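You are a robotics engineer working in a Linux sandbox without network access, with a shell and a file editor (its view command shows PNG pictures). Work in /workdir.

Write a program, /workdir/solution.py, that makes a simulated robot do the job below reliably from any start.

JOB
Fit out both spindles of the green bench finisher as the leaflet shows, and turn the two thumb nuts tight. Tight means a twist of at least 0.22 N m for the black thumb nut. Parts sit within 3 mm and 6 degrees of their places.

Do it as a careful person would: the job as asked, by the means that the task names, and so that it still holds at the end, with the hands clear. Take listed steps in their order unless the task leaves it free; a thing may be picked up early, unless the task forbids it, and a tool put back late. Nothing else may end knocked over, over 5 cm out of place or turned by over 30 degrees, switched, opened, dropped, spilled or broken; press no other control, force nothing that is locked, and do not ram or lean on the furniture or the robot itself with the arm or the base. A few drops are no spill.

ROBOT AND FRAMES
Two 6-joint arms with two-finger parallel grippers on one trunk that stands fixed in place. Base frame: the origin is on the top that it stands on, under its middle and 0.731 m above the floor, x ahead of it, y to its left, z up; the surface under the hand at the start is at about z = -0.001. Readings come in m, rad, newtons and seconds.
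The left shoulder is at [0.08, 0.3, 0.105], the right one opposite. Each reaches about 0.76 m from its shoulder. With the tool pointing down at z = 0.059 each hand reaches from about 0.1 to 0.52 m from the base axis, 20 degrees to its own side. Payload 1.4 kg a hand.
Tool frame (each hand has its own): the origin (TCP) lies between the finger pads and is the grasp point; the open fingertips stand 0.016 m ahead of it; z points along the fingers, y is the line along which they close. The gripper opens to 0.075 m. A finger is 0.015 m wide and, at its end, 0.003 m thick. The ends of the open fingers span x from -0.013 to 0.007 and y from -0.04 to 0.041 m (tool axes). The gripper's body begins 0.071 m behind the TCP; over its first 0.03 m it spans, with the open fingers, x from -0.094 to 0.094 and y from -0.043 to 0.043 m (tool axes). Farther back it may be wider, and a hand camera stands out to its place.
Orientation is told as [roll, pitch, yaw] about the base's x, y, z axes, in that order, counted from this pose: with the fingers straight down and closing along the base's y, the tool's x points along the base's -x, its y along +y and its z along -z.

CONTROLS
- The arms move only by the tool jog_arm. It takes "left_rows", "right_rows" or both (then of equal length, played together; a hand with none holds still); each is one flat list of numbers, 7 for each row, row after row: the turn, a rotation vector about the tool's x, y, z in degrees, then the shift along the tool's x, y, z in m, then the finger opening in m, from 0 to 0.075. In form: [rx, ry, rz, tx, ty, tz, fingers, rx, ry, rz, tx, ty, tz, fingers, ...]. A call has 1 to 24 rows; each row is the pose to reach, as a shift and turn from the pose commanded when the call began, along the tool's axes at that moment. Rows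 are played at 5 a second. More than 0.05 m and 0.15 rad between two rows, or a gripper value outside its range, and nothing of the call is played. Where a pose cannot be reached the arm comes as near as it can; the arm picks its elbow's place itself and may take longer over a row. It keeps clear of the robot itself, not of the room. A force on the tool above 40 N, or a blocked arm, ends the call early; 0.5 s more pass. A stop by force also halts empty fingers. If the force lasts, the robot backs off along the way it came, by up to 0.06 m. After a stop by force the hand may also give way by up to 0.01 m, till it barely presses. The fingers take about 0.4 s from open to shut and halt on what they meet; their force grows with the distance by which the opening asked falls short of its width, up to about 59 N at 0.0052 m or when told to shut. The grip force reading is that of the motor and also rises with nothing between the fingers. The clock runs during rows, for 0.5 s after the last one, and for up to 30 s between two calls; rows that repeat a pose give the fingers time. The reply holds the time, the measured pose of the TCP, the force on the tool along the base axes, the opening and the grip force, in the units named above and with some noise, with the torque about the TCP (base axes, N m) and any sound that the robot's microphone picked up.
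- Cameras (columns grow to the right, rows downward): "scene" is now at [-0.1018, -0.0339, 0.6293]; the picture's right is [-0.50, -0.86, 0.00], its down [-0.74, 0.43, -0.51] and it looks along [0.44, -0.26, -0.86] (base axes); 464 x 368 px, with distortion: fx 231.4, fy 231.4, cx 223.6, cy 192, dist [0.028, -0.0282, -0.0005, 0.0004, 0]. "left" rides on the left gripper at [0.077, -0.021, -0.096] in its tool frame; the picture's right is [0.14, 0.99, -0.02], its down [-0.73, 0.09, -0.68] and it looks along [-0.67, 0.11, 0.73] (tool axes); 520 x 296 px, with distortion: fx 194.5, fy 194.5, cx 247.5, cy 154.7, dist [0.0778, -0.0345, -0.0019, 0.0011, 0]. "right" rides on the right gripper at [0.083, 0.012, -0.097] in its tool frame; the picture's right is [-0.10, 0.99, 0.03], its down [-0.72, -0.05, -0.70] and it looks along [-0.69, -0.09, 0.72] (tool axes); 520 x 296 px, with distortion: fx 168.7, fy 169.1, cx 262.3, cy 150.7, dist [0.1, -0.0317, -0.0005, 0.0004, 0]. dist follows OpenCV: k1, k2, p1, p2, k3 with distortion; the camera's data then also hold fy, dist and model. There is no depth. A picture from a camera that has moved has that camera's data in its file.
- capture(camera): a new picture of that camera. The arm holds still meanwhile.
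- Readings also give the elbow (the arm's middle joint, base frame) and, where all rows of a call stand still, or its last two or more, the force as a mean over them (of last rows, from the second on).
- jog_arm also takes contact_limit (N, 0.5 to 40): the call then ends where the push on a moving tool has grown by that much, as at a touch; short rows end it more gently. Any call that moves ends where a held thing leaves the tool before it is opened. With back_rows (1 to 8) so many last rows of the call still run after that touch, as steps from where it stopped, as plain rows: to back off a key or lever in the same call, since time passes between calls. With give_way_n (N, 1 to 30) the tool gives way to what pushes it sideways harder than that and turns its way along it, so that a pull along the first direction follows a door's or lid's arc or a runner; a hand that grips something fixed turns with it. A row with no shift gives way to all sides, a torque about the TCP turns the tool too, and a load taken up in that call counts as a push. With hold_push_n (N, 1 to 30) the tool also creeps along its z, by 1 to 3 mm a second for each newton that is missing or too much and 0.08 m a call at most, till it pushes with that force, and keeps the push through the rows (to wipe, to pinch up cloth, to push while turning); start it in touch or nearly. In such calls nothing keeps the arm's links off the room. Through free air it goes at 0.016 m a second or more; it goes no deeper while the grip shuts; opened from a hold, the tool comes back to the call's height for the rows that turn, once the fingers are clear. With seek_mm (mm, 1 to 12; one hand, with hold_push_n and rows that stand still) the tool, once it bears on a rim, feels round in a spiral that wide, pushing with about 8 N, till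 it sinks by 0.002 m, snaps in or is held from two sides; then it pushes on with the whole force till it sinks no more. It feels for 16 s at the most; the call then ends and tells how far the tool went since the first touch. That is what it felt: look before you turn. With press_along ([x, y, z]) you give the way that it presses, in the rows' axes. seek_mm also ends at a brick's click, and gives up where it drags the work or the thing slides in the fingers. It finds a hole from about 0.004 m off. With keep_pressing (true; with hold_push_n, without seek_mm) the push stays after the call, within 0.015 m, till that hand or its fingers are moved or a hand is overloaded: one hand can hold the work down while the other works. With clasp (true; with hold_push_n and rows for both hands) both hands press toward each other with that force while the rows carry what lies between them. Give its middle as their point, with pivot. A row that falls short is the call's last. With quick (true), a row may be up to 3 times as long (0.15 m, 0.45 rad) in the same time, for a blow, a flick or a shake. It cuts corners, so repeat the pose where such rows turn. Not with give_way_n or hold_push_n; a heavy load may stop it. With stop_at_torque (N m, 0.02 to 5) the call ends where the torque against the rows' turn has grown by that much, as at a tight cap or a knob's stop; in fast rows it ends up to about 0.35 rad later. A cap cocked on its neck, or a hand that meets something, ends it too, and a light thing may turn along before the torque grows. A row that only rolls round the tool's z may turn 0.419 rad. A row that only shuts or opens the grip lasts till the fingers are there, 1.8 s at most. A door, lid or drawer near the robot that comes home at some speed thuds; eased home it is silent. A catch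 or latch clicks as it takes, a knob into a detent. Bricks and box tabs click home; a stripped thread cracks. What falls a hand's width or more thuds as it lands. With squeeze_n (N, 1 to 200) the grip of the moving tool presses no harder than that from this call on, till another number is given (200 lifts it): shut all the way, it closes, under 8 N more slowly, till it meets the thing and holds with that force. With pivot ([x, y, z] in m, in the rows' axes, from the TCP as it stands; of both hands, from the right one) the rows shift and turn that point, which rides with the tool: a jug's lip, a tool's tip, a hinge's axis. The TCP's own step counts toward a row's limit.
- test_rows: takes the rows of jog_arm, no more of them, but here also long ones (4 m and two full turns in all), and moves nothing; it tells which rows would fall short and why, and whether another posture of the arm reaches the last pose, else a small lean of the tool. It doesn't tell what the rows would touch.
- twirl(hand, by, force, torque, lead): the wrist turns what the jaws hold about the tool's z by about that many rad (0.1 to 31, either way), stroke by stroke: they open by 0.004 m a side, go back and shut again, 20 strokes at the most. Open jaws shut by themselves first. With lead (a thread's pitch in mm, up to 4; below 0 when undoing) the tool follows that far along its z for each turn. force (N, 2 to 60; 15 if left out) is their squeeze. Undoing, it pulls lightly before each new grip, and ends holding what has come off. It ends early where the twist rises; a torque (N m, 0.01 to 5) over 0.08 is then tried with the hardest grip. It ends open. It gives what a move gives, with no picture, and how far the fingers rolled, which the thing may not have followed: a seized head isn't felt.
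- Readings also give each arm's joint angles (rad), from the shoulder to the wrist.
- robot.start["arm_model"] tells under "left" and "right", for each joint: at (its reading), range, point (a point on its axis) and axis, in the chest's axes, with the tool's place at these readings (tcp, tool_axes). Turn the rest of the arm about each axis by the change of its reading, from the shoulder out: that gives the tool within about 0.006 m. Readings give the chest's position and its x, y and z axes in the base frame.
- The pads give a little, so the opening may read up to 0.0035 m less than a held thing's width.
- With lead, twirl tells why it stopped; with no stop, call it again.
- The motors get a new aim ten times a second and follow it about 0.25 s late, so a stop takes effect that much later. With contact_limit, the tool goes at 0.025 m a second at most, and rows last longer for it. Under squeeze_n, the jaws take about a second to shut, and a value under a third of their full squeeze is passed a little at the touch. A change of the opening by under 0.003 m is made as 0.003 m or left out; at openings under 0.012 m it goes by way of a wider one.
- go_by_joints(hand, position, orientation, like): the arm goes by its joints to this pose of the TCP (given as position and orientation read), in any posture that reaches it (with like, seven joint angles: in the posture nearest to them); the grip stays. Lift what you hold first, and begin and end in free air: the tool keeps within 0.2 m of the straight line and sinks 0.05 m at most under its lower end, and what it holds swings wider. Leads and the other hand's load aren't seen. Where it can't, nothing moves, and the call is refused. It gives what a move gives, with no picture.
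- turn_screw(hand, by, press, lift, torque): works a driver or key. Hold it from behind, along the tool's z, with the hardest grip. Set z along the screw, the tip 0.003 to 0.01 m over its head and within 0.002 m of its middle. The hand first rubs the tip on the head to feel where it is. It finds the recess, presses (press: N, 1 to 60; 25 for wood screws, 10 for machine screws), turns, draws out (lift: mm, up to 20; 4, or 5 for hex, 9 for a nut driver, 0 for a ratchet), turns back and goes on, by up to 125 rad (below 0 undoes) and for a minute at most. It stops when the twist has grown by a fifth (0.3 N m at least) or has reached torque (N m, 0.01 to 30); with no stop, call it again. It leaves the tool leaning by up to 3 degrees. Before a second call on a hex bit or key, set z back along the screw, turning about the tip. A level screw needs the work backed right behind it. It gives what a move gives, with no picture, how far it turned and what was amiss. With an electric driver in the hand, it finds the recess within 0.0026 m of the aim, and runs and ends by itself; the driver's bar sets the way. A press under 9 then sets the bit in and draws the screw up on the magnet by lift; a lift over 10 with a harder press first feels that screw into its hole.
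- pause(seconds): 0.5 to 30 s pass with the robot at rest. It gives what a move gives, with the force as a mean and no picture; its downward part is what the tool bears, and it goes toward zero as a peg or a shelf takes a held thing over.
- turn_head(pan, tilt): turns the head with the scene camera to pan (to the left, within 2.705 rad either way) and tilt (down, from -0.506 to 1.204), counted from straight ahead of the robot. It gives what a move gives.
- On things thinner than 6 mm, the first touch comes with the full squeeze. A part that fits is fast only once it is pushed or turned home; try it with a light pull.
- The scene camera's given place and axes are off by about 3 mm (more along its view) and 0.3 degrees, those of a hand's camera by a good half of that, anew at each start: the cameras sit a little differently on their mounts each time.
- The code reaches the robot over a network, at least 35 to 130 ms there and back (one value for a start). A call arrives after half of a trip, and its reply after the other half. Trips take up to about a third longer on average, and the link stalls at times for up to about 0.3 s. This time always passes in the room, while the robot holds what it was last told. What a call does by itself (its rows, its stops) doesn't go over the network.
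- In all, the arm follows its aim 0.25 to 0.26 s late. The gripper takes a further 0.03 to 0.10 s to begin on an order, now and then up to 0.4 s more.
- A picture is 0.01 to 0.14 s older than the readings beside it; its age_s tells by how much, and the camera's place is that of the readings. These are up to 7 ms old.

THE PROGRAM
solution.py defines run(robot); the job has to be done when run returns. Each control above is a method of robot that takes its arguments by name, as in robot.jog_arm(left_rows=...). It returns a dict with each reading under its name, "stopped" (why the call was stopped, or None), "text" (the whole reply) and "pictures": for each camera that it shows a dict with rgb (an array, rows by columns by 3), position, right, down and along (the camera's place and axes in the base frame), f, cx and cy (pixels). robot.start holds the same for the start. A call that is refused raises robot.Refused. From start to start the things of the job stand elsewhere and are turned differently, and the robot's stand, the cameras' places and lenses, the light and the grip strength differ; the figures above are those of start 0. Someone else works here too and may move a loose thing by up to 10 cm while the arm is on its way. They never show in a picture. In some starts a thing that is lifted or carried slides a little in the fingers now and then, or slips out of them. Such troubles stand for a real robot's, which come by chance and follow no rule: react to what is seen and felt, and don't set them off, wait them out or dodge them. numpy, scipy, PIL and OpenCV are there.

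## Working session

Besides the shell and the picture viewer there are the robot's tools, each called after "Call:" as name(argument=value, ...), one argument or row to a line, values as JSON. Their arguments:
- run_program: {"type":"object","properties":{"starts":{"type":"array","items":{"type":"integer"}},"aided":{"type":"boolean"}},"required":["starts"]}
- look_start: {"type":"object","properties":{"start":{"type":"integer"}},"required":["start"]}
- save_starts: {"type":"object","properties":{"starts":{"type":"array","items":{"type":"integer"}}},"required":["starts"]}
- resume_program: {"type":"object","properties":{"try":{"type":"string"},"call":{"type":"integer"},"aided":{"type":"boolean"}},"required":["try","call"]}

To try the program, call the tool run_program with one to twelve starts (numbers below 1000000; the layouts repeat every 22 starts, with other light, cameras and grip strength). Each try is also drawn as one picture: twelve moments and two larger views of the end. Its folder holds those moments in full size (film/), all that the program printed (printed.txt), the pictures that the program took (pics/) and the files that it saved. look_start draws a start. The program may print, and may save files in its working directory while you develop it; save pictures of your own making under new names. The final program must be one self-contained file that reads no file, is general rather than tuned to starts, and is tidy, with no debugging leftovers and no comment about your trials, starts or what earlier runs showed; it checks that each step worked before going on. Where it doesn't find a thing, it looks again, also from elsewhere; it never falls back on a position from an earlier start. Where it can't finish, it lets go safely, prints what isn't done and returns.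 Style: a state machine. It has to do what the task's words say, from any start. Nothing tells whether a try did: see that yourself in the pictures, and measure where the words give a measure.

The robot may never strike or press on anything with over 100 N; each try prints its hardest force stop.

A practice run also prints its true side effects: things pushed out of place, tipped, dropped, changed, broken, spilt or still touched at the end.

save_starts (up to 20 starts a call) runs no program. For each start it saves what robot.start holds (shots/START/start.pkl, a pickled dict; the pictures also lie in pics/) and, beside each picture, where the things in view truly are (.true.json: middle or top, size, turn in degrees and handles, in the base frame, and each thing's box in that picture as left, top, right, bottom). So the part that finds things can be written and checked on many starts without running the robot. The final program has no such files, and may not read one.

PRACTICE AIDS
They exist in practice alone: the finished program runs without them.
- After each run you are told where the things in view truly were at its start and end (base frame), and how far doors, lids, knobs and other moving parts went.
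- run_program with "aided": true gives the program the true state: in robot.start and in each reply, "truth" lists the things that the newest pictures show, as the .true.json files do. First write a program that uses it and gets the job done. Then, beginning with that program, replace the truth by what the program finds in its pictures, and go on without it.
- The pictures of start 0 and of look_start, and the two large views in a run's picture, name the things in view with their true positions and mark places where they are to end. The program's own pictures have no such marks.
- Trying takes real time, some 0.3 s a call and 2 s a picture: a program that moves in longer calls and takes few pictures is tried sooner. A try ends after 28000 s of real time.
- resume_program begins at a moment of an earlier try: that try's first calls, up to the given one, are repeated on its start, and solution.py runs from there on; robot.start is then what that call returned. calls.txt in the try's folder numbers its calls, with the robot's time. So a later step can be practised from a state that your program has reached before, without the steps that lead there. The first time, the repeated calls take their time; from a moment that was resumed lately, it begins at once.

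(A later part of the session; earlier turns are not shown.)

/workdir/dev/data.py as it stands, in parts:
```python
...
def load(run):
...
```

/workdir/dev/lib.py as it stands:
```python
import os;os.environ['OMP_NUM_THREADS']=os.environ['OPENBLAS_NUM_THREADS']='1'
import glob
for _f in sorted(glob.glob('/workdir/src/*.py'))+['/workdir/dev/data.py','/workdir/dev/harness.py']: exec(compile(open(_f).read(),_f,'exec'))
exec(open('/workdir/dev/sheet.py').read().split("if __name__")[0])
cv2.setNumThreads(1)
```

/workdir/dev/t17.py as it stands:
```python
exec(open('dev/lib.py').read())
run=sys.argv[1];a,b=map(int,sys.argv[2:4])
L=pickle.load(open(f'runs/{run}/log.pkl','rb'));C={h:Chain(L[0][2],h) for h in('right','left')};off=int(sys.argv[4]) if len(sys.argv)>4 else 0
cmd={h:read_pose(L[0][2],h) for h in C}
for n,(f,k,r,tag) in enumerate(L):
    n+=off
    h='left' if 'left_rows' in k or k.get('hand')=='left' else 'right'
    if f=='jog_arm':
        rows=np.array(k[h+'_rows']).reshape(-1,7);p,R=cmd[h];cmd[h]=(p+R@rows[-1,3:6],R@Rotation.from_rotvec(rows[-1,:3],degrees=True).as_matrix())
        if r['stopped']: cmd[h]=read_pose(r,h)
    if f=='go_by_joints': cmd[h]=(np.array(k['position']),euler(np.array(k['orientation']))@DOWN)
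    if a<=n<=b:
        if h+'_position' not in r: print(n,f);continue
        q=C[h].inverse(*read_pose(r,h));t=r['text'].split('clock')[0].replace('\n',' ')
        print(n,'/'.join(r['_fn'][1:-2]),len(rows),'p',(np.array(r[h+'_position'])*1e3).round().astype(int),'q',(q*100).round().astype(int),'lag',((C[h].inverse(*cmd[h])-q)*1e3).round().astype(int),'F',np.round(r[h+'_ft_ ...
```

Call:
run_program(
  starts=[1,6,10,4,0,8,14,17],
  aided=true,
)

```text
start 1: the program ran to its end; ended at 886 s after 441 calls; force stops 0; side effects: none; picture: runs/023_start1/film.png
truly, at the start (base frame, m): steel flange middle [0.277, -0.009, -0.005], turned -19.0 degrees; red sanding drum middle [0.281, -0.443, 0.006], turned 119.0 degrees; blue spacer middle [0.28, 0.107, -0.002], turned 28.0 degrees; yellow sanding drum middle [0.222, -0.092, 0.004], turned -156.0 degrees; blue spacer middle [0.271, -0.152, -0.002], turned -49.0 degrees; brass burnishing disc middle [0.48, -0.381, -0.002], turned 25.0 degrees; steel flange middle [0.543, 0.044, -0.005], turned -10.0 degrees; black round brush middle [0.409, -0.004, 0.008], turned -161.0 degrees; white felt mop middle [0.396, 0.122, 0.0], turned -50.0 degrees; blue spacer middle [0.143, 0.098, -0.002], turned -37.0 degrees; brown round brush middle [0.269, -0.345, 0.008], turned -83.0 degrees; steel flange middle [0.463, -0.27, -0.005], turned 132.0 degrees; black thumb nut middle [0.149, -0.287, -0.001], turned -4.0 degrees; black thumb nut middle [0.449, -0.079, -0.001], turned -122.0 degrees; pink buckle strap middle [0.424, 0.295, 0.019], turned 5.0 degrees; pink heel cup middle [0.413, 0.371, 0.014], turned 5.0 degrees
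truly, at the end (base frame, m): steel flange middle [0.381, -0.151, 0.05], turned -41.0 degrees; red sanding drum middle [0.381, -0.151, 0.07], turned 75.0 degrees; blue spacer middle [0.381, -0.151, 0.133], turned -121.0 degrees; yellow sanding drum middle [0.381, -0.152, 0.113], turned 179.0 degrees; blue spacer middle [0.393, -0.287, 0.115], turned -73.0 degrees; brass burnishing disc middle [0.38, -0.151, 0.148], turned -70.0 degrees; steel flange middle [0.381, -0.15, 0.16], turned 10.0 degrees; steel flange middle [0.131, -0.367, -0.005], turned 144.0 degrees; black round brush middle [0.392, -0.287, 0.072], turned -70.0 degrees; white felt mop middle [0.392, -0.287, 0.099], turned -110.0 degrees; blue spacer middle [0.381, -0.15, 0.093], turned 145.0 degrees; brown round brush middle [0.393, -0.287, 0.14], turned -70.0 degrees; steel flange middle [0.392, -0.287, 0.05], turned -12.0 degrees; black thumb nut middle [0.149, -0.287, -0.001], turned -4.0 degrees; black thumb nut middle [0.449, -0.079, -0.001], turned -122.0 degrees; right black outsole middle [0.257, 0.373, 0.009], turned 5.0 degrees
left; 3; None; !410 pick: the right arm was short of its aim; !412 pick: the right arm was short of its aim; !414 pick: the right arm was short of its aim; !415 choose: the flange is out of reach; !423 pick: the right arm was short of its aim; !427 pick: the right arm was short of its aim; !430 pick: the right arm was short of its aim; !431 choose: the flange is out of reach; !440 pick: the right arm was short of its aim; on.py", line 930, in follow
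    self.command(self.leading([*path, path[-1]]), opening)
    ~~~~~~~~~~~~^^^^^^^^^^^^^^^^^^^^^^^^^^^^^^^^^^^^^^^^^^
  File "solution.py", line 927, in command
    raise Trouble(f"the {self.hand} arm was {stopped}")
<run_path>.Trouble: the right arm was short of its aim

start 6: the program ran to its end; ended at 747 s after 411 calls; force stops 0; side effects: none; picture: runs/023_start6/film.png
truly, at the start (base frame, m): steel flange middle [0.481, -0.026, 0.0], turned -97.0 degrees; red sanding drum middle [0.292, -0.13, 0.011], turned -115.0 degrees; blue spacer middle [0.514, 0.081, 0.003], turned -174.0 degrees; yellow sanding drum middle [0.363, -0.079, 0.009], turned 176.0 degrees; blue spacer middle [0.121, -0.012, 0.003], turned 8.0 degrees; brass burnishing disc middle [0.146, -0.316, 0.003], turned -19.0 degrees; steel flange middle [0.469, -0.112, 0.0], turned -50.0 degrees; steel flange middle [0.41, -0.04, 0.0], turned -102.0 degrees; black round brush middle [0.242, -0.224, 0.013], turned 61.0 degrees; white felt mop middle [0.127, -0.158, 0.005], turned 64.0 degrees; blue spacer middle [0.447, -0.45, 0.003], turned 131.0 degrees; brown round brush middle [0.087, -0.439, 0.013], turned -86.0 degrees; steel flange middle [0.47, -0.232, 0.0], turned 54.0 degrees; black thumb nut middle [0.329, 0.016, 0.004], turned -42.0 degrees; black thumb nut middle [0.174, -0.534, 0.004], turned -3.0 degrees; pink buckle strap middle [0.473, 0.265, 0.026], turned 0.0 degrees
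truly, at the end (base frame, m): steel flange middle [0.392, -0.175, 0.057], turned -84.0 degrees; red sanding drum middle [0.391, -0.174, 0.077], turned -136.0 degrees; blue spacer middle [0.392, -0.174, 0.141], turned 98.0 degrees; yellow sanding drum middle [0.392, -0.175, 0.12], turned -142.0 degrees; blue spacer middle [0.392, -0.175, 0.1], turned 172.0 degrees; brass burnishing disc middle [0.146, -0.316, 0.003], turned -19.0 degrees; steel flange middle [0.469, -0.112, 0.0], turned -50.0 degrees; steel flange middle [0.391, -0.314, 0.057], turned 22.0 degrees; black round brush middle [0.391, -0.314, 0.079], turned 65.0 degrees; white felt mop middle [0.391, -0.314, 0.106], turned -101.0 degrees; blue spacer middle [0.391, -0.314, 0.123], turned 151.0 degrees; brown round brush middle [0.391, -0.315, 0.148], turned 123.0 degrees; black thumb nut middle [0.329, 0.016, 0.004], turned -42.0 degrees; right black outsole middle [0.335, 0.369, 0.013], turned 18.0 degrees; right cork midsole middle [0.278, 0.259, 0.002], turned -5.0 degrees; pink heel cup middle [0.468, 0.347, 0.021], turned 0.0 degrees
left; 5; None; !386 pick: the right arm was short of its aim; !388 pick: the right arm was short of its aim; !392 pick: the right arm was short of its aim; !394 pick: the right arm was short of its aim; !395 choose: the brass disc is out of reach; !403 pick: the right arm was short of its aim; !405 recover: the right arm was short of its aim; !407 pick: the right arm was short of its aim; !409 pick: the right arm was short of its aim; on.py", line 930, in follow
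    self.command(self.leading([*path, path[-1]]), opening)
    ~~~~~~~~~~~~^^^^^^^^^^^^^^^^^^^^^^^^^^^^^^^^^^^^^^^^^^
  File "solution.py", line 927, in command
    raise Trouble(f"the {self.hand} arm was {stopped}")
<run_path>.Trouble: the right arm was short of its aim

start 10: the program ran to its end; ended at 1613 s after 789 calls; force stops 0; side effects: none; picture: runs/023_start10/film.png
truly, at the start (base frame, m): steel flange middle [0.504, -0.36, -0.001], turned 178.0 degrees; red sanding drum middle [0.451, 0.004, 0.01], turned 140.0 degrees; blue spacer middle [0.212, -0.513, 0.002], turned -62.0 degrees; yellow sanding drum middle [0.484, -0.471, 0.008], turned 152.0 degrees; blue spacer middle [0.068, -0.155, 0.002], turned 113.0 degrees; brass burnishing disc middle [0.147, -0.359, 0.002], turned -21.0 degrees; steel flange middle [0.294, -0.187, -0.001], turned 31.0 degrees; steel flange middle [0.255, -0.142, -0.001], turned -15.0 degrees; black round brush middle [0.295, -0.367, 0.012], turned 106.0 degrees; white felt mop middle [0.305, -0.26, 0.004], turned 73.0 degrees; blue spacer middle [0.247, 0.028, 0.002], turned -132.0 degrees; brown round brush middle [0.362, -0.491, 0.012], turned -52.0 degrees; black thumb nut middle [0.634, -0.549, 0.003], turned 108.0 degrees; black thumb nut middle [0.432, -0.11, 0.003], turned 45.0 degrees; pink heel cup middle [0.432, 0.323, 0.019], turned 5.0 degrees; pink buckle strap middle [0.444, 0.243, 0.024], turned 5.0 degrees
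truly, at the end (base frame, m): red sanding drum middle [0.402, -0.203, 0.076], turned 10.0 degrees; blue spacer middle [0.402, -0.203, 0.098], turned -8.0 degrees; yellow sanding drum middle [0.401, -0.203, 0.119], turned 158.0 degrees; blue spacer middle [0.402, -0.203, 0.14], turned -167.0 degrees; brass burnishing disc middle [0.401, -0.202, 0.155], turned -76.0 degrees; steel flange middle [0.401, -0.203, 0.168], turned 122.0 degrees; black round brush middle [0.413, -0.342, 0.078], turned 122.0 degrees; white felt mop middle [0.414, -0.341, 0.105], turned 66.0 degrees; blue spacer middle [0.414, -0.341, 0.122], turned 160.0 degrees; brown round brush middle [0.414, -0.341, 0.146], turned -27.0 degrees; steel flange middle [0.413, -0.342, 0.169], turned 126.0 degrees; black thumb nut middle [0.414, -0.342, 0.182], turned 11.0 degrees; black thumb nut middle [0.402, -0.203, 0.181], turned 89.0 degrees; right black outsole middle [0.283, 0.332, 0.013], turned 23.0 degrees; right cork midsole middle [0.31, 0.232, 0.0], turned -2.0 degrees; pink heel cup middle [0.432, 0.323, 0.019], turned 5.0 degrees
left; 0; None

start 4: the program ran to its end; ended at 1466 s after 711 calls; force stops 0; side effects: none; picture: runs/023_start4/film.png
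truly, at the start (base frame, m): steel flange middle [0.181, -0.233, 0.002], turned -155.0 degrees; red sanding drum middle [0.384, -0.101, 0.013], turned 71.0 degrees; blue spacer middle [0.593, -0.027, 0.005], turned -51.0 degrees; yellow sanding drum middle [0.392, -0.011, 0.011], turned 73.0 degrees; blue spacer middle [0.294, -0.061, 0.005], turned -165.0 degrees; brass burnishing disc middle [0.523, -0.032, 0.005], turned -166.0 degrees; steel flange middle [0.474, -0.106, 0.002], turned -78.0 degrees; black round brush middle [0.438, -0.53, 0.014], turned 60.0 degrees; white felt mop middle [0.136, -0.56, 0.007], turned 48.0 degrees; brown round brush middle [0.226, -0.344, 0.014], turned -71.0 degrees; black thumb nut middle [0.273, -0.166, 0.006], turned 96.0 degrees; pink heel cup middle [0.48, 0.296, 0.024], turned 1.0 degrees; pink buckle strap middle [0.487, 0.209, 0.03], turned 1.0 degrees; right black outsole middle [0.285, 0.305, 0.015], turned -5.0 degrees; right cork midsole middle [0.327, 0.199, 0.004], turned 1.0 degrees; pink flower strap middle [0.488, 0.114, 0.024], turned 1.0 degrees
truly, at the end (base frame, m): red sanding drum middle [0.414, -0.234, 0.077], turned 52.0 degrees; blue spacer middle [0.416, -0.371, 0.121], turned 20.0 degrees; yellow sanding drum middle [0.413, -0.234, 0.119], turned -89.0 degrees; blue spacer middle [0.414, -0.234, 0.099], turned 162.0 degrees; brass burnishing disc middle [0.413, -0.234, 0.154], turned 109.0 degrees; steel flange middle [0.413, -0.234, 0.166], turned -84.0 degrees; steel flange middle [0.415, -0.37, 0.167], turned 159.0 degrees; black round brush middle [0.416, -0.37, 0.079], turned 98.0 degrees; white felt mop middle [0.416, -0.37, 0.105], turned 117.0 degrees; blue spacer middle [0.414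, -0.235, 0.139], turned 61.0 degrees; brown round brush middle [0.416, -0.37, 0.145], turned -98.0 degrees; black thumb nut middle [0.414, -0.234, 0.179], turned -178.0 degrees; black thumb nut middle [0.416, -0.37, 0.18], turned 9.0 degrees; right black outsole middle [0.285, 0.305, 0.015], turned -5.0 degrees; right cork midsole middle [0.327, 0.199, 0.004], turned 1.0 degrees; pink heel cup middle [0.48, 0.296, 0.024], turned 1.0 degrees
left; 0; None; !342 set_down: the right arm was stopped in row 24 (right hand): the held thing left the tool; the comman

start 0: the program ran to its end; ended at 1472 s after 683 calls; force stops 0; side effects: none; picture: runs/023_start0/film.png
truly, at the start (base frame, m): steel flange middle [0.498, -0.37, 0.004], turned 95.0 degrees; red sanding drum middle [0.245, -0.323, 0.015], turned 104.0 degrees; blue spacer middle [0.192, -0.134, 0.007], turned -72.0 degrees; yellow sanding drum middle [0.089, -0.099, 0.013], turned -36.0 degrees; blue spacer middle [0.146, 0.035, 0.007], turned 27.0 degrees; brass burnishing disc middle [0.363, -0.06, 0.007], turned 92.0 degrees; steel flange middle [0.452, 0.06, 0.004], turned -140.0 degrees; steel flange middle [0.32, 0.051, 0.004], turned 81.0 degrees; black round brush middle [0.293, -0.204, 0.017], turned -32.0 degrees; white felt mop middle [0.508, -0.001, 0.009], turned -24.0 degrees; blue spacer middle [0.508, -0.546, 0.007], turned 109.0 degrees; brown round brush middle [0.263, -0.504, 0.017], turned -115.0 degrees; steel flange middle [0.483, -0.429, 0.004], turned 96.0 degrees; black thumb nut middle [0.226, -0.015, 0.008], turned -64.0 degrees; black thumb nut middle [0.393, -0.458, 0.008], turned 162.0 degrees; pink buckle strap middle [0.438, 0.248, 0.032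], turned 4.0 degrees
truly, at the end (base frame, m): red sanding drum middle [0.391, -0.197, 0.081], turned 139.0 degrees; blue spacer middle [0.391, -0.198, 0.145], turned -20.0 degrees; yellow sanding drum middle [0.391, -0.198, 0.124], turned 102.0 degrees; blue spacer middle [0.391, -0.197, 0.103], turned -157.0 degrees; brass burnishing disc middle [0.391, -0.197, 0.16], turned -130.0 degrees; steel flange middle [0.402, -0.337, 0.173], turned 154.0 degrees; black round brush middle [0.402, -0.336, 0.083], turned -53.0 degrees; white felt mop middle [0.402, -0.336, 0.11], turned 152.0 degrees; blue spacer middle [0.402, -0.337, 0.127], turned -159.0 degrees; brown round brush middle [0.402, -0.337, 0.151], turned -71.0 degrees; steel flange middle [0.391, -0.198, 0.173], turned 91.0 degrees; black thumb nut middle [0.402, -0.337, 0.187], turned -99.0 degrees; black thumb nut middle [0.391, -0.198, 0.186], turned -111.0 degrees; right black outsole middle [0.262, 0.334, 0.019], turned 1.0 degrees; right cork midsole middle [0.279, 0.228, 0.006], turned 4.0 degrees; pink heel cup middle [0.426, 0.335, 0.026], turned 4.0 degrees
left; 0; None; !216 pick: the spacer is not in the fingers

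start 8: the program ran to its end; ended at 1593 s after 739 calls; force stops 0; side effects: none; picture: runs/023_start8/film.png
truly, at the start (base frame, m): steel flange middle [0.302, 0.059, 0.004], turned -124.0 degrees; red sanding drum middle [0.164, -0.286, 0.014], turned 82.0 degrees; yellow sanding drum middle [0.338, 0.142, 0.012], turned -8.0 degrees; blue spacer middle [0.256, 0.051, 0.006], turned 125.0 degrees; brass burnishing disc middle [0.462, 0.035, 0.007], turned -27.0 degrees; steel flange middle [0.564, 0.15, 0.004], turned 141.0 degrees; steel flange middle [0.274, -0.141, 0.004], turned 152.0 degrees; black round brush middle [0.146, -0.123, 0.016], turned -167.0 degrees; white felt mop middle [0.123, 0.159, 0.009], turned -40.0 degrees; brown round brush middle [0.389, -0.348, 0.016], turned 59.0 degrees; steel flange middle [0.247, 0.153, 0.004], turned -70.0 degrees; black thumb nut middle [0.453, -0.072, 0.008], turned -71.0 degrees; black thumb nut middle [0.473, -0.436, 0.008], turned -167.0 degrees; pink flower strap middle [0.475, 0.289, 0.023], turned -2.0 degrees; pink buckle strap middle [0.478, 0.376, 0.029], turned -2.0 degrees; right cream footbed middle [0.326, 0.228, 0.004], turned -5.0 degrees
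truly, at the end (base frame, m): red sanding drum middle [0.383, -0.064, 0.078], turned -84.0 degrees; blue spacer middle [0.383, -0.064, 0.14], turned -94.0 degrees; yellow sanding drum middle [0.384, -0.064, 0.12], turned -152.0 degrees; blue spacer middle [0.383, -0.063, 0.1], turned 96.0 degrees; brass burnishing disc middle [0.382, -0.063, 0.154], turned -11.0 degrees; steel flange middle [0.378, -0.198, 0.167], turned 69.0 degrees; steel flange middle [0.383, -0.063, 0.058], turned -152.0 degrees; black round brush middle [0.379, -0.198, 0.08], turned -134.0 degrees; white felt mop middle [0.379, -0.198, 0.106], turned 92.0 degrees; blue spacer middle [0.378, -0.198, 0.122], turned -103.0 degrees; brown round brush middle [0.379, -0.198, 0.146], turned -69.0 degrees; steel flange middle [0.383, -0.064, 0.166], turned -104.0 degrees; black thumb nut middle [0.383, -0.064, 0.18], turned -127.0 degrees; black thumb nut middle [0.379, -0.198, 0.18], turned 122.0 degrees; right cork midsole middle [0.318, 0.374, 0.005], turned -2.0 degrees; right cream footbed middle [0.326, 0.228, 0.004], turned -5.0 degrees
solution.py:821: RuntimeWarning: invalid value encountered in cast
  cell = np.rint((points[..., :2] - PLAN[0, 0, :2]) / (2 * CELL)).astype(int)
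left; 0; None

start 14: the program ran to its end; ended at 1699 s after 807 calls; force stops 0; side effects: none; picture: runs/023_start14/film.png
truly, at the start (base frame, m): steel flange middle [0.21, -0.23, -0.001], turned -122.0 degrees; red sanding drum middle [0.532, 0.022, 0.011], turned -143.0 degrees; blue spacer middle [0.396, -0.568, 0.002], turned -67.0 degrees; yellow sanding drum middle [0.151, -0.029, 0.009], turned 25.0 degrees; blue spacer middle [0.135, -0.235, 0.002], turned -111.0 degrees; brass burnishing disc middle [0.04, -0.439, 0.002], turned -38.0 degrees; steel flange middle [0.385, -0.076, -0.001], turned 61.0 degrees; steel flange middle [0.29, -0.47, -0.001], turned 18.0 degrees; black round brush middle [0.205, -0.418, 0.013], turned 157.0 degrees; white felt mop middle [0.278, -0.231, 0.005], turned 134.0 degrees; blue spacer middle [0.209, -0.098, 0.002], turned -129.0 degrees; brown round brush middle [0.387, -0.453, 0.013], turned -150.0 degrees; steel flange middle [0.31, -0.556, -0.001], turned -1.0 degrees; black thumb nut middle [0.33, -0.005, 0.004], turned 37.0 degrees; black thumb nut middle [0.582, -0.519, 0.004], turned 99.0 degrees; pink buckle strap middle [0.437, 0.248, 0.023], turned 2.0 degrees
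truly, at the end (base frame, m): steel flange middle [0.38, -0.339, 0.059], turned -14.0 degrees; red sanding drum middle [0.375, -0.19, 0.081], turned -57.0 degrees; blue spacer middle [0.381, -0.339, 0.13], turned -95.0 degrees; yellow sanding drum middle [0.374, -0.19, 0.127], turned -170.0 degrees; blue spacer middle [0.375, -0.191, 0.15], turned 40.0 degrees; brass burnishing disc middle [0.374, -0.19, 0.165], turned -162.0 degrees; steel flange middle [0.374, -0.19, 0.059], turned 81.0 degrees; steel flange middle [0.38, -0.338, 0.18], turned 51.0 degrees; black round brush middle [0.379, -0.339, 0.083], turned -58.0 degrees; white felt mop middle [0.38, -0.339, 0.112], turned -145.0 degrees; blue spacer middle [0.374, -0.19, 0.105], turned 98.0 degrees; brown round brush middle [0.38, -0.339, 0.156], turned -135.0 degrees; steel flange middle [0.374, -0.19, 0.179], turned 112.0 degrees; black thumb nut middle [0.374, -0.19, 0.193], turned 79.0 degrees; black thumb nut middle [0.38, -0.339, 0.194], turned -37.0 degrees; right black outsole middle [0.295, 0.347, 0.012], turned 2.0 degrees
left; 0; None

start 17: the program ran to its end; ended at 2194 s after 1201 calls; force stops 0; side effects: none; picture: runs/023_start17/film.png
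truly, at the start (base frame, m): steel flange middle [0.139, -0.509, -0.002], turned 178.0 degrees; red sanding drum middle [0.274, -0.092, 0.009], turned 62.0 degrees; blue spacer middle [0.591, -0.053, 0.0], turned 148.0 degrees; yellow sanding drum middle [0.173, -0.087, 0.007], turned 180.0 degrees; blue spacer middle [0.467, -0.231, 0.0], turned 158.0 degrees; brass burnishing disc middle [0.184, -0.247, 0.001], turned -145.0 degrees; steel flange middle [0.423, -0.074, -0.002], turned -172.0 degrees; black round brush middle [0.281, -0.269, 0.011], turned -164.0 degrees; white felt mop middle [0.155, -0.625, 0.003], turned -76.0 degrees; blue spacer middle [0.176, -0.359, 0.0], turned -103.0 degrees; brown round brush middle [0.313, -0.562, 0.011], turned -129.0 degrees; steel flange middle [0.453, -0.621, -0.002], turned -28.0 degrees; black thumb nut middle [0.387, -0.147, 0.002], turned 30.0 degrees; black thumb nut middle [0.562, -0.632, 0.002], turned 60.0 degrees; pink heel cup middle [0.414, 0.249, 0.018], turned 5.0 degrees; pink buckle strap middle [0.427, 0.166, 0.024], turned 5.0 degrees
truly, at the end (base frame, m): red sanding drum middle [0.381, -0.277, 0.077], turned -139.0 degrees; blue spacer middle [0.382, -0.277, 0.144], turned 61.0 degrees; yellow sanding drum middle [0.382, -0.277, 0.122], turned -47.0 degrees; blue spacer middle [0.394, -0.421, 0.125], turned -55.0 degrees; brass burnishing disc middle [0.382, -0.277, 0.159], turned -88.0 degrees; steel flange middle [0.382, -0.276, 0.172], turned 102.0 degrees; black round brush middle [0.394, -0.421, 0.079], turned -177.0 degrees; white felt mop middle [0.393, -0.421, 0.107], turned -21.0 degrees; blue spacer middle [0.382, -0.276, 0.1], turned 94.0 degrees; brown round brush middle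 [0.394, -0.42, 0.15], turned 151.0 degrees; steel flange middle [0.393, -0.421, 0.173], turned -111.0 degrees; black thumb nut middle [0.382, -0.277, 0.186], turned -177.0 degrees; black thumb nut middle [0.393, -0.421, 0.187], turned 141.0 degrees; right black outsole middle [0.251, 0.253, 0.011], turned -1.0 degrees; pink heel cup middle [0.414, 0.249, 0.018], turned 5.0 degrees; right cork midsole middle [0.287, 0.144, -0.001], turned 7.0 degrees
left; 0; None; !70 pick: the flange is not in the fingers; !82 set_down: the right arm was stopped in row 6 (right hand): the held thing left the tool; the command; !347 pick: the spacer is not in the fingers; !375 pick: the spacer is not in the fingers
```

```bash
cd /workdir; export W=0; cat > dev/t25.py <<'EOF'
import pickle,sys
for run in sys.argv[1:]:
    L=pickle.load(open(f'runs/{run}/log.pkl','rb'))
    for n,l in enumerate(L):
        for t in l[2].get('text','').split('\n'):
            if 'out of reach' in t or 'heard' in t or t.startswith('stopped'): print(run,n,l[3],t.replace('right hand out of reach, approached as far as the arm can:','')[:130])
EOF
python dev/t25.py 023_start{1,6,10,4,0,8,14,17}; awk '/plan flange/{n++} n>=4' runs/023_start1/out.txt | grep -E "plan|spot|TROUBLE" | tail -18 | cut -c1-120;  python dev/t17.py 023_start1 406 415 | cut -c1-170; python dev/t17.py 023_start6 382 394 | cut -c1-170
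```

```text
023_start1 410 pick  row 11 (row 11: the arm would meet the robot's body; short by 0.004 m and 0.035 rad)
023_start1 412 pick  row 16 (row 16: the arm would meet the robot's body; short by 0.005 m and 0.052 rad)
023_start1 414 pick  row 8 (row 8: the arm would meet the robot's body; short by 0.004 m and 0.035 rad)
023_start1 423 pick  row 19 (row 19: the arm would meet the robot's body; short by 0.006 m and 0.035 rad)
023_start1 427 pick  row 5 (row 5: the arm would meet the robot's body; short by 0.004 m and 0.0 rad)
023_start1 430 pick  row 13 (row 13: the arm would meet the robot's body; short by 0.014 m and 0.052 rad)
023_start1 440 pick  row 1 (row 1: the arm would meet the robot's body; short by 0.006 m and 0.035 rad)
023_start6 386 pick  row 4 (row 4: the arm would meet the robot's body; short by 0.009 m and 0.052 rad)
023_start6 388 pick  row 1 (row 1: the arm would meet the robot's body; short by 0.005 m and 0.017 rad)
023_start6 392 pick  row 3 (row 3: the arm would meet the robot's body; short by 0.01 m and 0.0 rad)
023_start6 394 pick  row 15 (row 15: the arm would meet the robot's body; short by 0.005 m and 0.035 rad)
023_start6 403 pick  row 1 (row 1: the arm would meet the robot's body; short by 0.008 m and 0.035 rad)
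023_start6 405 recover  row 1 (row 1: the arm would meet the robot's body; short by 0.007 m and 0.052 rad)
023_start6 407 pick  row 1 (row 1: the arm would meet the robot's body; short by 0.004 m and 0.035 rad)
023_start6 409 pick  row 13 (row 13: the arm would meet the robot's body; short by 0.004 m and 0.017 rad)
023_start10 720 run_nut_down stopped in row 4 (right hand): the torque grew by the amount asked; the commanded pose is now the measured one
023_start10 776 run_nut_down stopped in row 7 (right hand): the torque grew by the amount asked; the commanded pose is now the measured one
023_start4 342 set_down stopped in row 24 (right hand): the held thing left the tool; the commanded pose is now the measured one
023_start4 697 run_nut_down stopped in row 12 (right hand): the held thing left the tool; the commanded pose is now the measured one
023_start0 554 run_nut_down stopped in row 10 (right hand): the torque grew by the amount asked; the commanded pose is now the measured one
023_start8 566 run_nut_down stopped in row 16 (right hand): the held thing left the tool; the commanded pose is now the measured one
023_start8 718 run_nut_down stopped in row 18 (right hand): the torque grew by the amount asked; the commanded pose is now the measured one
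023_start14 536 run_nut_down stopped in row 5 (right hand): the torque grew by the amount asked; the commanded pose is now the measured one
023_start14 628 run_nut_down stopped in row 4 (right hand): the torque grew by the amount asked; the commanded pose is now the measured one
023_start14 793 run_nut_down stopped in row 16 (right hand): the held thing left the tool; the commanded pose is now the measured one
023_start17 82 set_down stopped in row 6 (right hand): the held thing left the tool; the commanded pose is now the measured one
023_start17 558 run_nut_down stopped in row 5 (right hand): the torque grew by the amount asked; the commanded pose is now the measured one
023_start17 597 run_nut_down stopped in row 5 (right hand): the torque grew by the amount asked; the commanded pose is now the measured one
023_start17 636 run_nut_down stopped in row 5 (right hand): the torque grew by the amount asked; the commanded pose is now the measured one
023_start17 675 run_nut_down stopped in row 5 (right hand): the torque grew by the amount asked; the commanded pose is now the measured one
023_start17 722 run_nut_down stopped in row 5 (right hand): the torque grew by the amount asked; the commanded pose is now the measured one
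023_start17 773 run_nut_down stopped in row 5 (right hand): the torque grew by the amount asked; the commanded pose is now the measured one
023_start17 820 run_nut_down stopped in row 5 (right hand): the torque grew by the amount asked; the commanded pose is now the measured one
023_start17 863 run_nut_down stopped in row 5 (right hand): the torque grew by the amount asked; the commanded pose is now the measured one
023_start17 902 run_nut_down stopped in row 5 (right hand): the torque grew by the amount asked; the commanded pose is now the measured one
023_start17 941 run_nut_down stopped in row 16 (right hand): the torque grew by the amount asked; the commanded pose is now the measured one
023_start17 942 run_nut_down  row 1 (row 1: the arm can't take that pose from this posture; short by 0.0 m and 0.052 rad)
023_start17 984 run_nut_down stopped in row 18 (right hand): the torque grew by the amount asked; the commanded pose is now the measured one
023_start17 985 run_nut_down  row 1 (row 1: the arm can't take that pose from this posture; short by 0.0 m and 0.07 rad)
023_start17 1038 run_nut_down stopped in row 5 (right hand): the torque grew by the amount asked; the commanded pose is now the measured one
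023_start17 1085 run_nut_down stopped in row 5 (right hand): the torque grew by the amount asked; the commanded pose is now the measured one
@ 411 plan flange [ 130.2 -366.6] right -0.25 -8.9
TROUBLE 412 Trouble in pick: the right arm was short of its aim
@ 413 plan flange [ 130.2 -366.6] right -0.0 -8.09
TROUBLE 414 Trouble in pick: the right arm was short of its aim
@ 415 plan flange [ 130.2 -366.6] right -0.25 -16.24
TROUBLE 415 Trouble in choose: the flange is out of reach
@ 415 @ 421 plan flange [ 131.1 -367.1] right -0.0 -6.73
TROUBLE 423 Trouble in pick: the right arm was short of its aim
@ 424 plan flange [ 131.1 -367.1] right -0.25 -7.42
  spot 0.75 [-0.6  0.1  0. ]
TROUBLE 427 Trouble in pick: the right arm was short of its aim
@ 428 plan flange [ 130.7 -367. ] right -0.0 -7.3
TROUBLE 430 Trouble in pick: the right arm was short of its aim
@ 431 plan flange [ 130.7 -367. ] right -0.25 -15.58
TROUBLE 431 Trouble in choose: the flange is out of reach
@ 431 @ 437 plan flange [ 130.3 -365.2] right -0.0 -7.58
TROUBLE 440 Trouble in pick: the right arm was short of its aim
    self.planner.travel(arm, at(APPROACH[-1]), min(WIDE, grasp.opening + 2 * max(grasp.room, 0)))
406 back_out/follow 5 p [ 383 -154  211] q [  70   13  121  169   37 -194] lag [  6   9  -8  20 -21  11] F [-3 -5 -5] w 49.8 
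407 travel/follow 2 p [ 383 -156  211] q [  70   13  122  169   36 -196] lag [ -7 -28  23 -30 -21 -13] F [2 4 2] w 49.8 
408 capture
409 travel/follow 24 p [ 161 -374  108] q [-27 -47 203 161   7 -81] lag [ -7  -8  13 -20 -23  22] F [3 0 3] w 49.8 
410 travel/follow 12 p [ 134 -366   82] q [-43 -53 215 155   3 -58] lag [-30 -21  30 -21 -26  29] F [2 0 2] w 49.8 
411 run/drive 12 p [ 133 -366   82] q [-43 -53 215 155   3 -58] lag [-1  0  1 -2 -3 -1] F [ 1 -1  1] w 49.8 
412 travel/follow 20 p [ 137 -364   90] q [-32 -40 209 161  10 -50] lag [ 61 101  44  26  70  13] F [ 0 -1  1] w 49.8 
413 run/drive 20 p [ 138 -364   90] q [-31 -40 209 160  10 -50] lag [-2  0  0  2 -1 -1] F [-1  1 -1] w 49.8 
414 travel/follow 10 p [ 133 -364   84] q [-39 -49 214 157   6 -54] lag [-71 -60  43 -38 -51 -49] F [3 1 2] w 49.8 
415 run/drive 10 p [ 132 -364   84] q [-39 -49 214 157   6 -54] lag [-1  0  0 -2 -3 -1] F [0 0 0] w 49.8 
382 travel/follow 2 p [ 390 -169  225] q [  65    9  121  167   36 -197] lag [  6  21 -27  23 -17  17] F [-3 -4 -4] w 37.0 
383 capture
384 travel/follow 24 p [ 278 -336  208] q [ 11 -34 157 160  18 -78] lag [ -2 -18   8 -11 -16  31] F [3 2 4] w 55.0 
385 travel/follow 24 p [ 174 -336   91] q [-49 -41 205 153  -3  37] lag [ -6   9  10  31 -18 -19] F [1 2 2] w 55.0 
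386 travel/follow 5 p [ 152 -325   83] q [-51 -37 210 159  -6  31] lag [-17  17  29  54 -21 -34] F [2 2 2] w 55.0 
387 run/drive 5 p [ 152 -325   83] q [-51 -37 210 158  -6  31] lag [0 0 0 1 2 0] F [0 0 0] w 55.0 
388 travel/follow 3 p [ 151 -325   83] q [-51 -37 210 159  -6  31] lag [-14 -25  28  52  -1 -27] F [3 1 2] w 55.0 
389 run/drive 3 p [ 151 -325   83] q [-51 -37 210 159  -6  31] lag [-3  0  0  0  0 -1] F [ 0  1 -1] w 55.0 
390 travel/follow 16 p [ 144 -319   88] q [-34 -68 217 156   3  34] lag [  7 -11  20 -25 -15 -15] F [ 2 -2  4] w 55.0 
391 capture
392 pick/follow 6 p [ 146 -317   75] q [-31 -68 222 151   3  37] lag [  -2   36  142 -153   16    6] F [ 2 -4  3] w 55.0 
393 back_out/follow 2 p [ 144 -317   79] q [-32 -67 220 154   3  37] lag [  -6   48   98 -101   16  -13] F [-2  0 -4] w 55.0 
394 travel/follow 18 p [ 151 -324   90] q [-48 -44 209 160  -5  29] lag [ -42  158  154 -178   25   39] F [1 1 2] w 55.0 
```

```bash
cd /workdir && wc -l src/* && cat mk.sh && cat src/a_geometry.py
```

```text
  307 src/a_geometry.py
  161 src/b_parts.py
  357 src/c_bench.py
  280 src/d_arm.py
  636 src/e_job.py
 1741 total
#!/bin/sh
cd /workdir; if [ -n "$1" ]; then cat src/*.py dev/harness.py dev/$1.py > solution.py; else cat src/*.py | grep -v '^ *DEBUG(' > solution.py; fi; python -m py_compile solution.py
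"""Fits out both spindles of the bench finisher as its leaflet shows and turns the thumb nuts tight."""
import contextlib
import itertools
from collections import defaultdict, namedtuple

import cv2
import numpy as np
from scipy import ndimage
from scipy.spatial.transform import Rotation

# ---------------------------------------------------------------- geometry

DOWN = np.diag([-1.0, 1.0, -1.0])
UP = np.array([0.0, 0.0, 1.0])
norm = np.linalg.norm


def rot(axis, angle):
    """Rotation matrices about a base axis (0, 1, 2), for one angle or many."""
    c, s = np.cos(angle), np.sin(angle)
    i, j = (axis + 1) % 3, (axis + 2) % 3
    m = np.zeros(np.shape(angle) + (3, 3))
    m[..., axis, axis] = 1.0
    m[..., i, i], m[..., j, j], m[..., i, j], m[..., j, i] = c, c, -s, s
    return m


def euler(angles):
    return rot(2, angles[..., 2]) @ rot(1, angles[..., 1]) @ rot(0, angles[..., 0])


def rotvec(m):
    return Rotation.from_matrix(m).as_rotvec()


def apply(m, v):
    return np.einsum("...ij,...j->...i", m, v)


def unit(v):
    return v / np.maximum(norm(v, axis=-1, keepdims=True), 1e-12)


def wrap(angle):
    return (angle + np.pi) % (2 * np.pi) - np.pi


def spokes(count):
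    """Level unit vectors, evenly spread round the compass."""
    return rot(2, np.arange(count) * 2 * np.pi / count)[..., 0]


def lattice(*axes):
    return np.stack(np.meshgrid(*axes, indexing="ij"), axis=-1).squeeze()


def resample(rows, known, wanted):
    return np.column_stack([np.interp(wanted, known, column) for column in rows.T])


def attitude(heading, lean):
    """Tool axes with level jaws; the fingers lean by `lean` toward `heading`."""
    return rot(2, heading) @ rot(1, -np.asarray(lean)) @ DOWN


def read_pose(reply, hand):
    return np.array(reply[hand + "_position"], float), euler(np.array(reply[hand + "_orientation"], float)) @ DOWN


class Box(namedtuple("Box", "middle axes half")):
    def distance(self, points):
        beyond = np.abs((points - self.middle) @ self.axes) - self.half
        return norm(np.maximum(beyond, 0), axis=-1) + np.minimum(beyond.max(axis=-1), 0)

    def cloud(self):
        return self.middle + (lattice(*[np.linspace(-1, 1, 12)] * 3).reshape(-1, 3) * self.half) @ self.axes.T


class Post(namedtuple("Post", "top radius")):
    def distance(self, points):
        aside = np.hypot(points[..., 0] - self.top[0], points[..., 1] - self.top[1]) - self.radius
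        above = points[..., 2] - self.top[2]
        return np.hypot(np.maximum(aside, 0), np.maximum(above, 0)) + np.minimum(np.maximum(aside, above), 0)


# ---------------------------------------------------------------- the arm's shape and kinematics

def finger_cloud():
    """Points on the skin of one finger, in tool axes, with its pad at y = 0."""
    depth = [-0.065, -0.05, -0.037, -0.02, 0.0, 0.015]
    back = [-0.095, -0.095, -0.06, -0.042, -0.021, -0.005]
    thick = [0.034, 0.034, 0.024, 0.016, 0.007, 0.003]
    points = []
    for z in np.linspace(-0.065, 0.015, 11):
        far = np.interp(z, depth, back)
        for x in np.linspace(far, 0.008, int((0.008 - far) / 0.012) + 2):
            points += [(x, 0.0, z), (x, np.interp(z, depth, thick), z)]
    return np.array(points)


FINGER = finger_cloud()
PALM = lattice(np.linspace(-0.095, 0.01, 9), np.linspace(-0.045, 0.045, 8), [-0.06, -0.078, -0.095]).reshape(-1, 3)


def gripper_clouds(opening):
    finger = FINGER + [0, opening / 2, 0]
    return [finger, finger * [1, -1, 1], PALM]


class Chain:
    """Kinematics of one arm as its motors read it. Its angles: azimuth, three pitches, wrist yaw and roll."""

    def __init__(self, start, hand):
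        moving = [0, 1, 3, 4, 5, 6]
        model = start["arm_model"][hand]
        chest = np.array(start["chest position"])
        point = np.array(model["point"])[moving] + chest
        axis = np.array(model["axis"])[moving]
        tcp = np.array(model["tcp"]) + chest
        tool = Rotation.from_matrix(np.array(model["tool_axes"]).T).as_matrix()
        plane = rot(2, np.arctan2(-axis[1, 0], axis[1, 1]))
        wrist = point[5] + axis[5] * ((point[4] - point[5]) @ axis[5])
        self.base = np.array([point[0, 0], point[0, 1], point[1, 2]])
        self.offset = (point[1] - self.base) @ plane[:, 0]
        self.links = norm(np.diff([point[1], point[2], point[3], wrist], axis=0), axis=1)
        self.hand = tool.T @ (tcp - wrist)
        q = self.inverse(tcp, tool)
        pitched = plane @ rot(1, q[1] + q[2] + q[3])
        sign = np.sign(np.sum(axis * [UP, plane[:, 1], plane[:, 1], plane[:, 1], pitched[:, 0], tool[:, 2]], axis=1))
        ends = q + sign * (np.array(model["range"])[moving].T - np.array(model["at"])[moving])
        self.low, self.high = ends.min(axis=0), ends.max(axis=0)

    def skeleton(self, q):
        """Shoulder, elbow, wrist pitch, wrist yaw and TCP points, and the tool's axes."""
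        turn = rot(2, q[..., 0])
        points = [self.base + turn[..., 0] * self.offset]
        for k in range(3):
            turn = turn @ rot(1, q[..., k + 1])
            points.append(points[-1] + turn[..., 2] * self.links[k])
        turn = turn @ rot(0, q[..., 4]) @ rot(2, q[..., 5])
        points.append(points[-1] + turn @ self.hand)
        return np.stack(points, axis=-2), turn

    def forward(self, q):
        points, turn = self.skeleton(q)
        return points[..., 4, :], turn

    def inverse(self, position, turn):
        """Elbow-up angles for tool poses; NaN where the arm is too short."""
        wrist = position - turn @ self.hand - self.base
        azimuth = np.arctan2(wrist[..., 1], wrist[..., 0])
        local = rot(2, -azimuth) @ turn
        pitch = np.arctan2(local[..., 0, 2], local[..., 2, 2]) % (2 * np.pi)
        yaw = -np.arcsin(np.clip(local[..., 1, 2], -1, 1))
        roll = np.arctan2(local[..., 1, 0], local[..., 1, 1])
        upper, fore, neck = self.links
        out = np.hypot(wrist[..., 0], wrist[..., 1]) - self.offset - neck * np.sin(pitch)
        high = wrist[..., 2] - neck * np.cos(pitch)
        cosine = (out ** 2 + high ** 2 - upper ** 2 - fore ** 2) / (2 * upper * fore)
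        elbow = np.arccos(np.where(np.abs(cosine) <= 1, cosine, np.nan))
        shoulder = np.arctan2(out, high) - np.arctan2(fore * np.sin(elbow), upper + fore * np.cos(elbow))
        return np.stack([azimuth, shoulder, elbow, pitch - shoulder - elbow, yaw, roll], axis=-1)

    def posture(self, polar):
        """Angles for the TCP's azimuth, distance and height from the arm's foot, and its heading, lean and roll."""
        azimuth, distance, height, heading, lean, roll = np.moveaxis(np.asarray(polar, float), -1, 0)
        position = self.base * [1, 1, 0] + apply(rot(2, azimuth), np.stack([distance, 0 * distance, height], axis=-1))
        return self.inverse(position, euler(np.stack([roll, -lean, azimuth + heading], axis=-1)) @ DOWN)

    def polar(self, q):
        position, turn = self.forward(q)
        x, y = (position - self.base)[:2]
        roll, pitch, heading = Rotation.from_matrix(rot(2, -np.arctan2(y, x)) @ turn @ DOWN).as_euler("xyz")
        return np.array([np.arctan2(y, x), np.hypot(x, y), position[2], heading, -pitch, roll])

    def slack(self, q):
        """The least distance of the joints from their stops; negative where out of reach."""
        return np.nan_to_num(np.minimum(q - self.low, self.high - q).min(axis=-1), nan=-9.0)


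class Rig:
    """An arm with the fitted errors of its readings: where its tool and its camera truly are."""

    # Expected sizes of: joint offsets, sag under weight, backlash, gain, and the poses of base, tool and camera.
    SPREAD = np.array([[0.02, 0.02, 0.04, 0.05, 0.04, 0.04], [1e-6, 0.04, 0.06, 0.08, 0.06, 1e-6],
                       [0.003] + [0.001] * 5, [0.006] * 6, [0.01, 0.004, 0.006, 0.006, 0.02, 0.006],
                       [0.002] * 3 + [0.004] * 3, [0.0008] * 3 + [0.003] * 3])

    def __init__(self, start, hand):
        self.chain = Chain(start, hand)
        view = View(hand, start["pictures"][hand])
        position, turn = read_pose(start, hand)
        self.eye, self.eye_axes = turn.T @ (view.position - position), turn.T @ view.axes
        self.errors = np.zeros_like(self.SPREAD)

    def pose(self, q, sense=0.0, errors=None):
        """The true pose of the TCP for read angles; `sense` is the way each joint last moved."""
        offset, sag, backlash, gain, base, tool, _ = np.moveaxis(self.errors if errors is None else errors, -2, 0)
        points, _ = self.chain.skeleton(q)
        lever = ((2 * points[..., 3:4, :] + points[..., 4:, :]) / 3 - points) @ rot(2, q[..., 0])
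        lever = lever[..., [0, 0, 1, 2, 3, 3], [0, 0, 0, 0, 1, 1]]
        middle = (self.chain.low + self.chain.high) / 2
        position, turn = self.chain.forward(q + offset + sag * lever + backlash * sense + gain * (q - middle))
        tilt = euler(base[..., 3:])
        position = apply(tilt, position + apply(turn, tool[..., :3]) - self.chain.base)
        return position + self.chain.base + base[..., :3], tilt @ turn @ euler(tool[..., 3:])

    def angles(self, position, turn):
        """The read angles at which the TCP truly has this pose."""
        aim, aim_turn = position, turn
        for _ in range(4):
            got, got_turn = self.pose(self.chain.inverse(aim, aim_turn))
            aim, aim_turn = aim + position - got, turn @ np.swapaxes(got_turn, -1, -2) @ aim_turn
        return self.chain.inverse(aim, aim_turn)

    def state(self, view, sense):
        turn = view.axes @ self.eye_axes.T
        return np.array([self.chain.inverse(view.position - turn @ self.eye, turn), sense])

    def camera(self, state, errors):
        position, turn = self.pose(state[..., 0, :], state[..., 1, :], errors)
        mount = errors[..., -1, :]
        return position + apply(turn, self.eye + mount[..., :3]), turn @ euler(mount[..., 3:]) @ self.eye_axes


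class Mast:
    """The scene camera with the fitted error of its mount."""

    SPREAD = np.array([0.003, 0.003, 0.006, 0.005, 0.005, 0.005])

    def __init__(self):
        self.errors = np.zeros(6)

    @staticmethod
    def state(view, _):
        return np.vstack([view.axes, view.position])

    @staticmethod
    def camera(state, errors):
        axes = state[..., :3, :]
        return state[..., 3, :] + apply(axes, errors[..., :3]), axes @ euler(errors[..., 3:])


# ---------------------------------------------------------------- pictures

class View:
    """One picture with its camera's lens and place."""

    def __init__(self, camera, picture):
        self.camera = camera
        self.rgb = np.asarray(picture["rgb"])
        self.focal = np.array([picture["f"], picture.get("fy", picture["f"])])
        self.centre = np.array([picture["cx"], picture["cy"]]) - 0.5
        self.dist = np.array(picture.get("dist", np.zeros(5)), float)
        self.axes = Rotation.from_matrix(np.column_stack([picture[k] for k in ("right", "down", "along")])).as_matrix()
        self.position = np.array(picture["position"], float)
        self.state = self.table_tone = None
        self.free = np.ones(self.rgb.shape[:2], np.uint8)
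        corner = norm(np.maximum(self.centre, self.rgb.shape[1::-1] - self.centre) / self.focal)
        radii = np.linspace(0, 4, 400)
        bent = self._bend(np.column_stack([radii, 0 * radii]))[:, 0]
        self.widest = radii[np.argmax((bent > 1.3 * corner) | (np.gradient(bent, radii) < 0.3) | (radii > 3.9))]

    def _bend(self, xy):
        k1, k2, p1, p2, k3 = self.dist
        x, y = xy[..., 0], xy[..., 1]
        r2 = x * x + y * y
        gain = 1 + r2 * (k1 + r2 * (k2 + r2 * k3))
        return np.stack([x * gain + 2 * p1 * x * y + p2 * (r2 + 2 * x * x),
                         y * gain + p1 * (r2 + 2 * y * y) + 2 * p2 * x * y], axis=-1)

    def project(self, points):
        """Pixels of points in the base frame; far outside the picture for points out of sight."""
        local = (points - self.position) @ self.axes
        xy = local[..., :2] / np.maximum(local[..., 2:], 1e-4)
        hidden = np.sum(xy * xy, axis=-1, keepdims=True) > self.widest ** 2
        return np.where(hidden, -1e4, self._bend(np.where(hidden, 0, xy)) * self.focal + self.centre)

    def slide(self, point, level):
        """The point at another level on the same line of sight."""
        return self.position + (point - self.position) * (level - self.position[2]) / (point[2] - self.position[2])

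    def grain(self, point):
        """The length that a pixel spans at a point."""
        return max((point - self.position) @ self.axes[:, 2], 0.02) / self.focal[0]

    def cover(self, cloud):
        """Marks what a convex body hides."""
        pixels = self.project(cloud).reshape(-1, 2)
        pixels = pixels[pixels[:, 0] > -5e3].astype(np.int32)
        if len(pixels) > 2:
            cv2.fillConvexPoly(self.free, cv2.convexHull(pixels), 0)

    def _read(self, image, points, **how):
        pixels = self.project(points).astype(np.float32)
        rows = pixels.reshape(-1, pixels.shape[-2] if pixels.ndim > 1 else 1, 2)
        return cv2.remap(image, rows, None, **how).reshape(pixels.shape[:-1] + image.shape[2:])

    def shows(self, points):
        return self._read(self.free, points, interpolation=cv2.INTER_NEAREST) > 0

    def sample(self, points):
        """The picture's colours at points in the base frame."""
        return self._read(self.rgb, points, interpolation=cv2.INTER_CUBIC,
                          borderMode=cv2.BORDER_REPLICATE).astype(np.float32)
```

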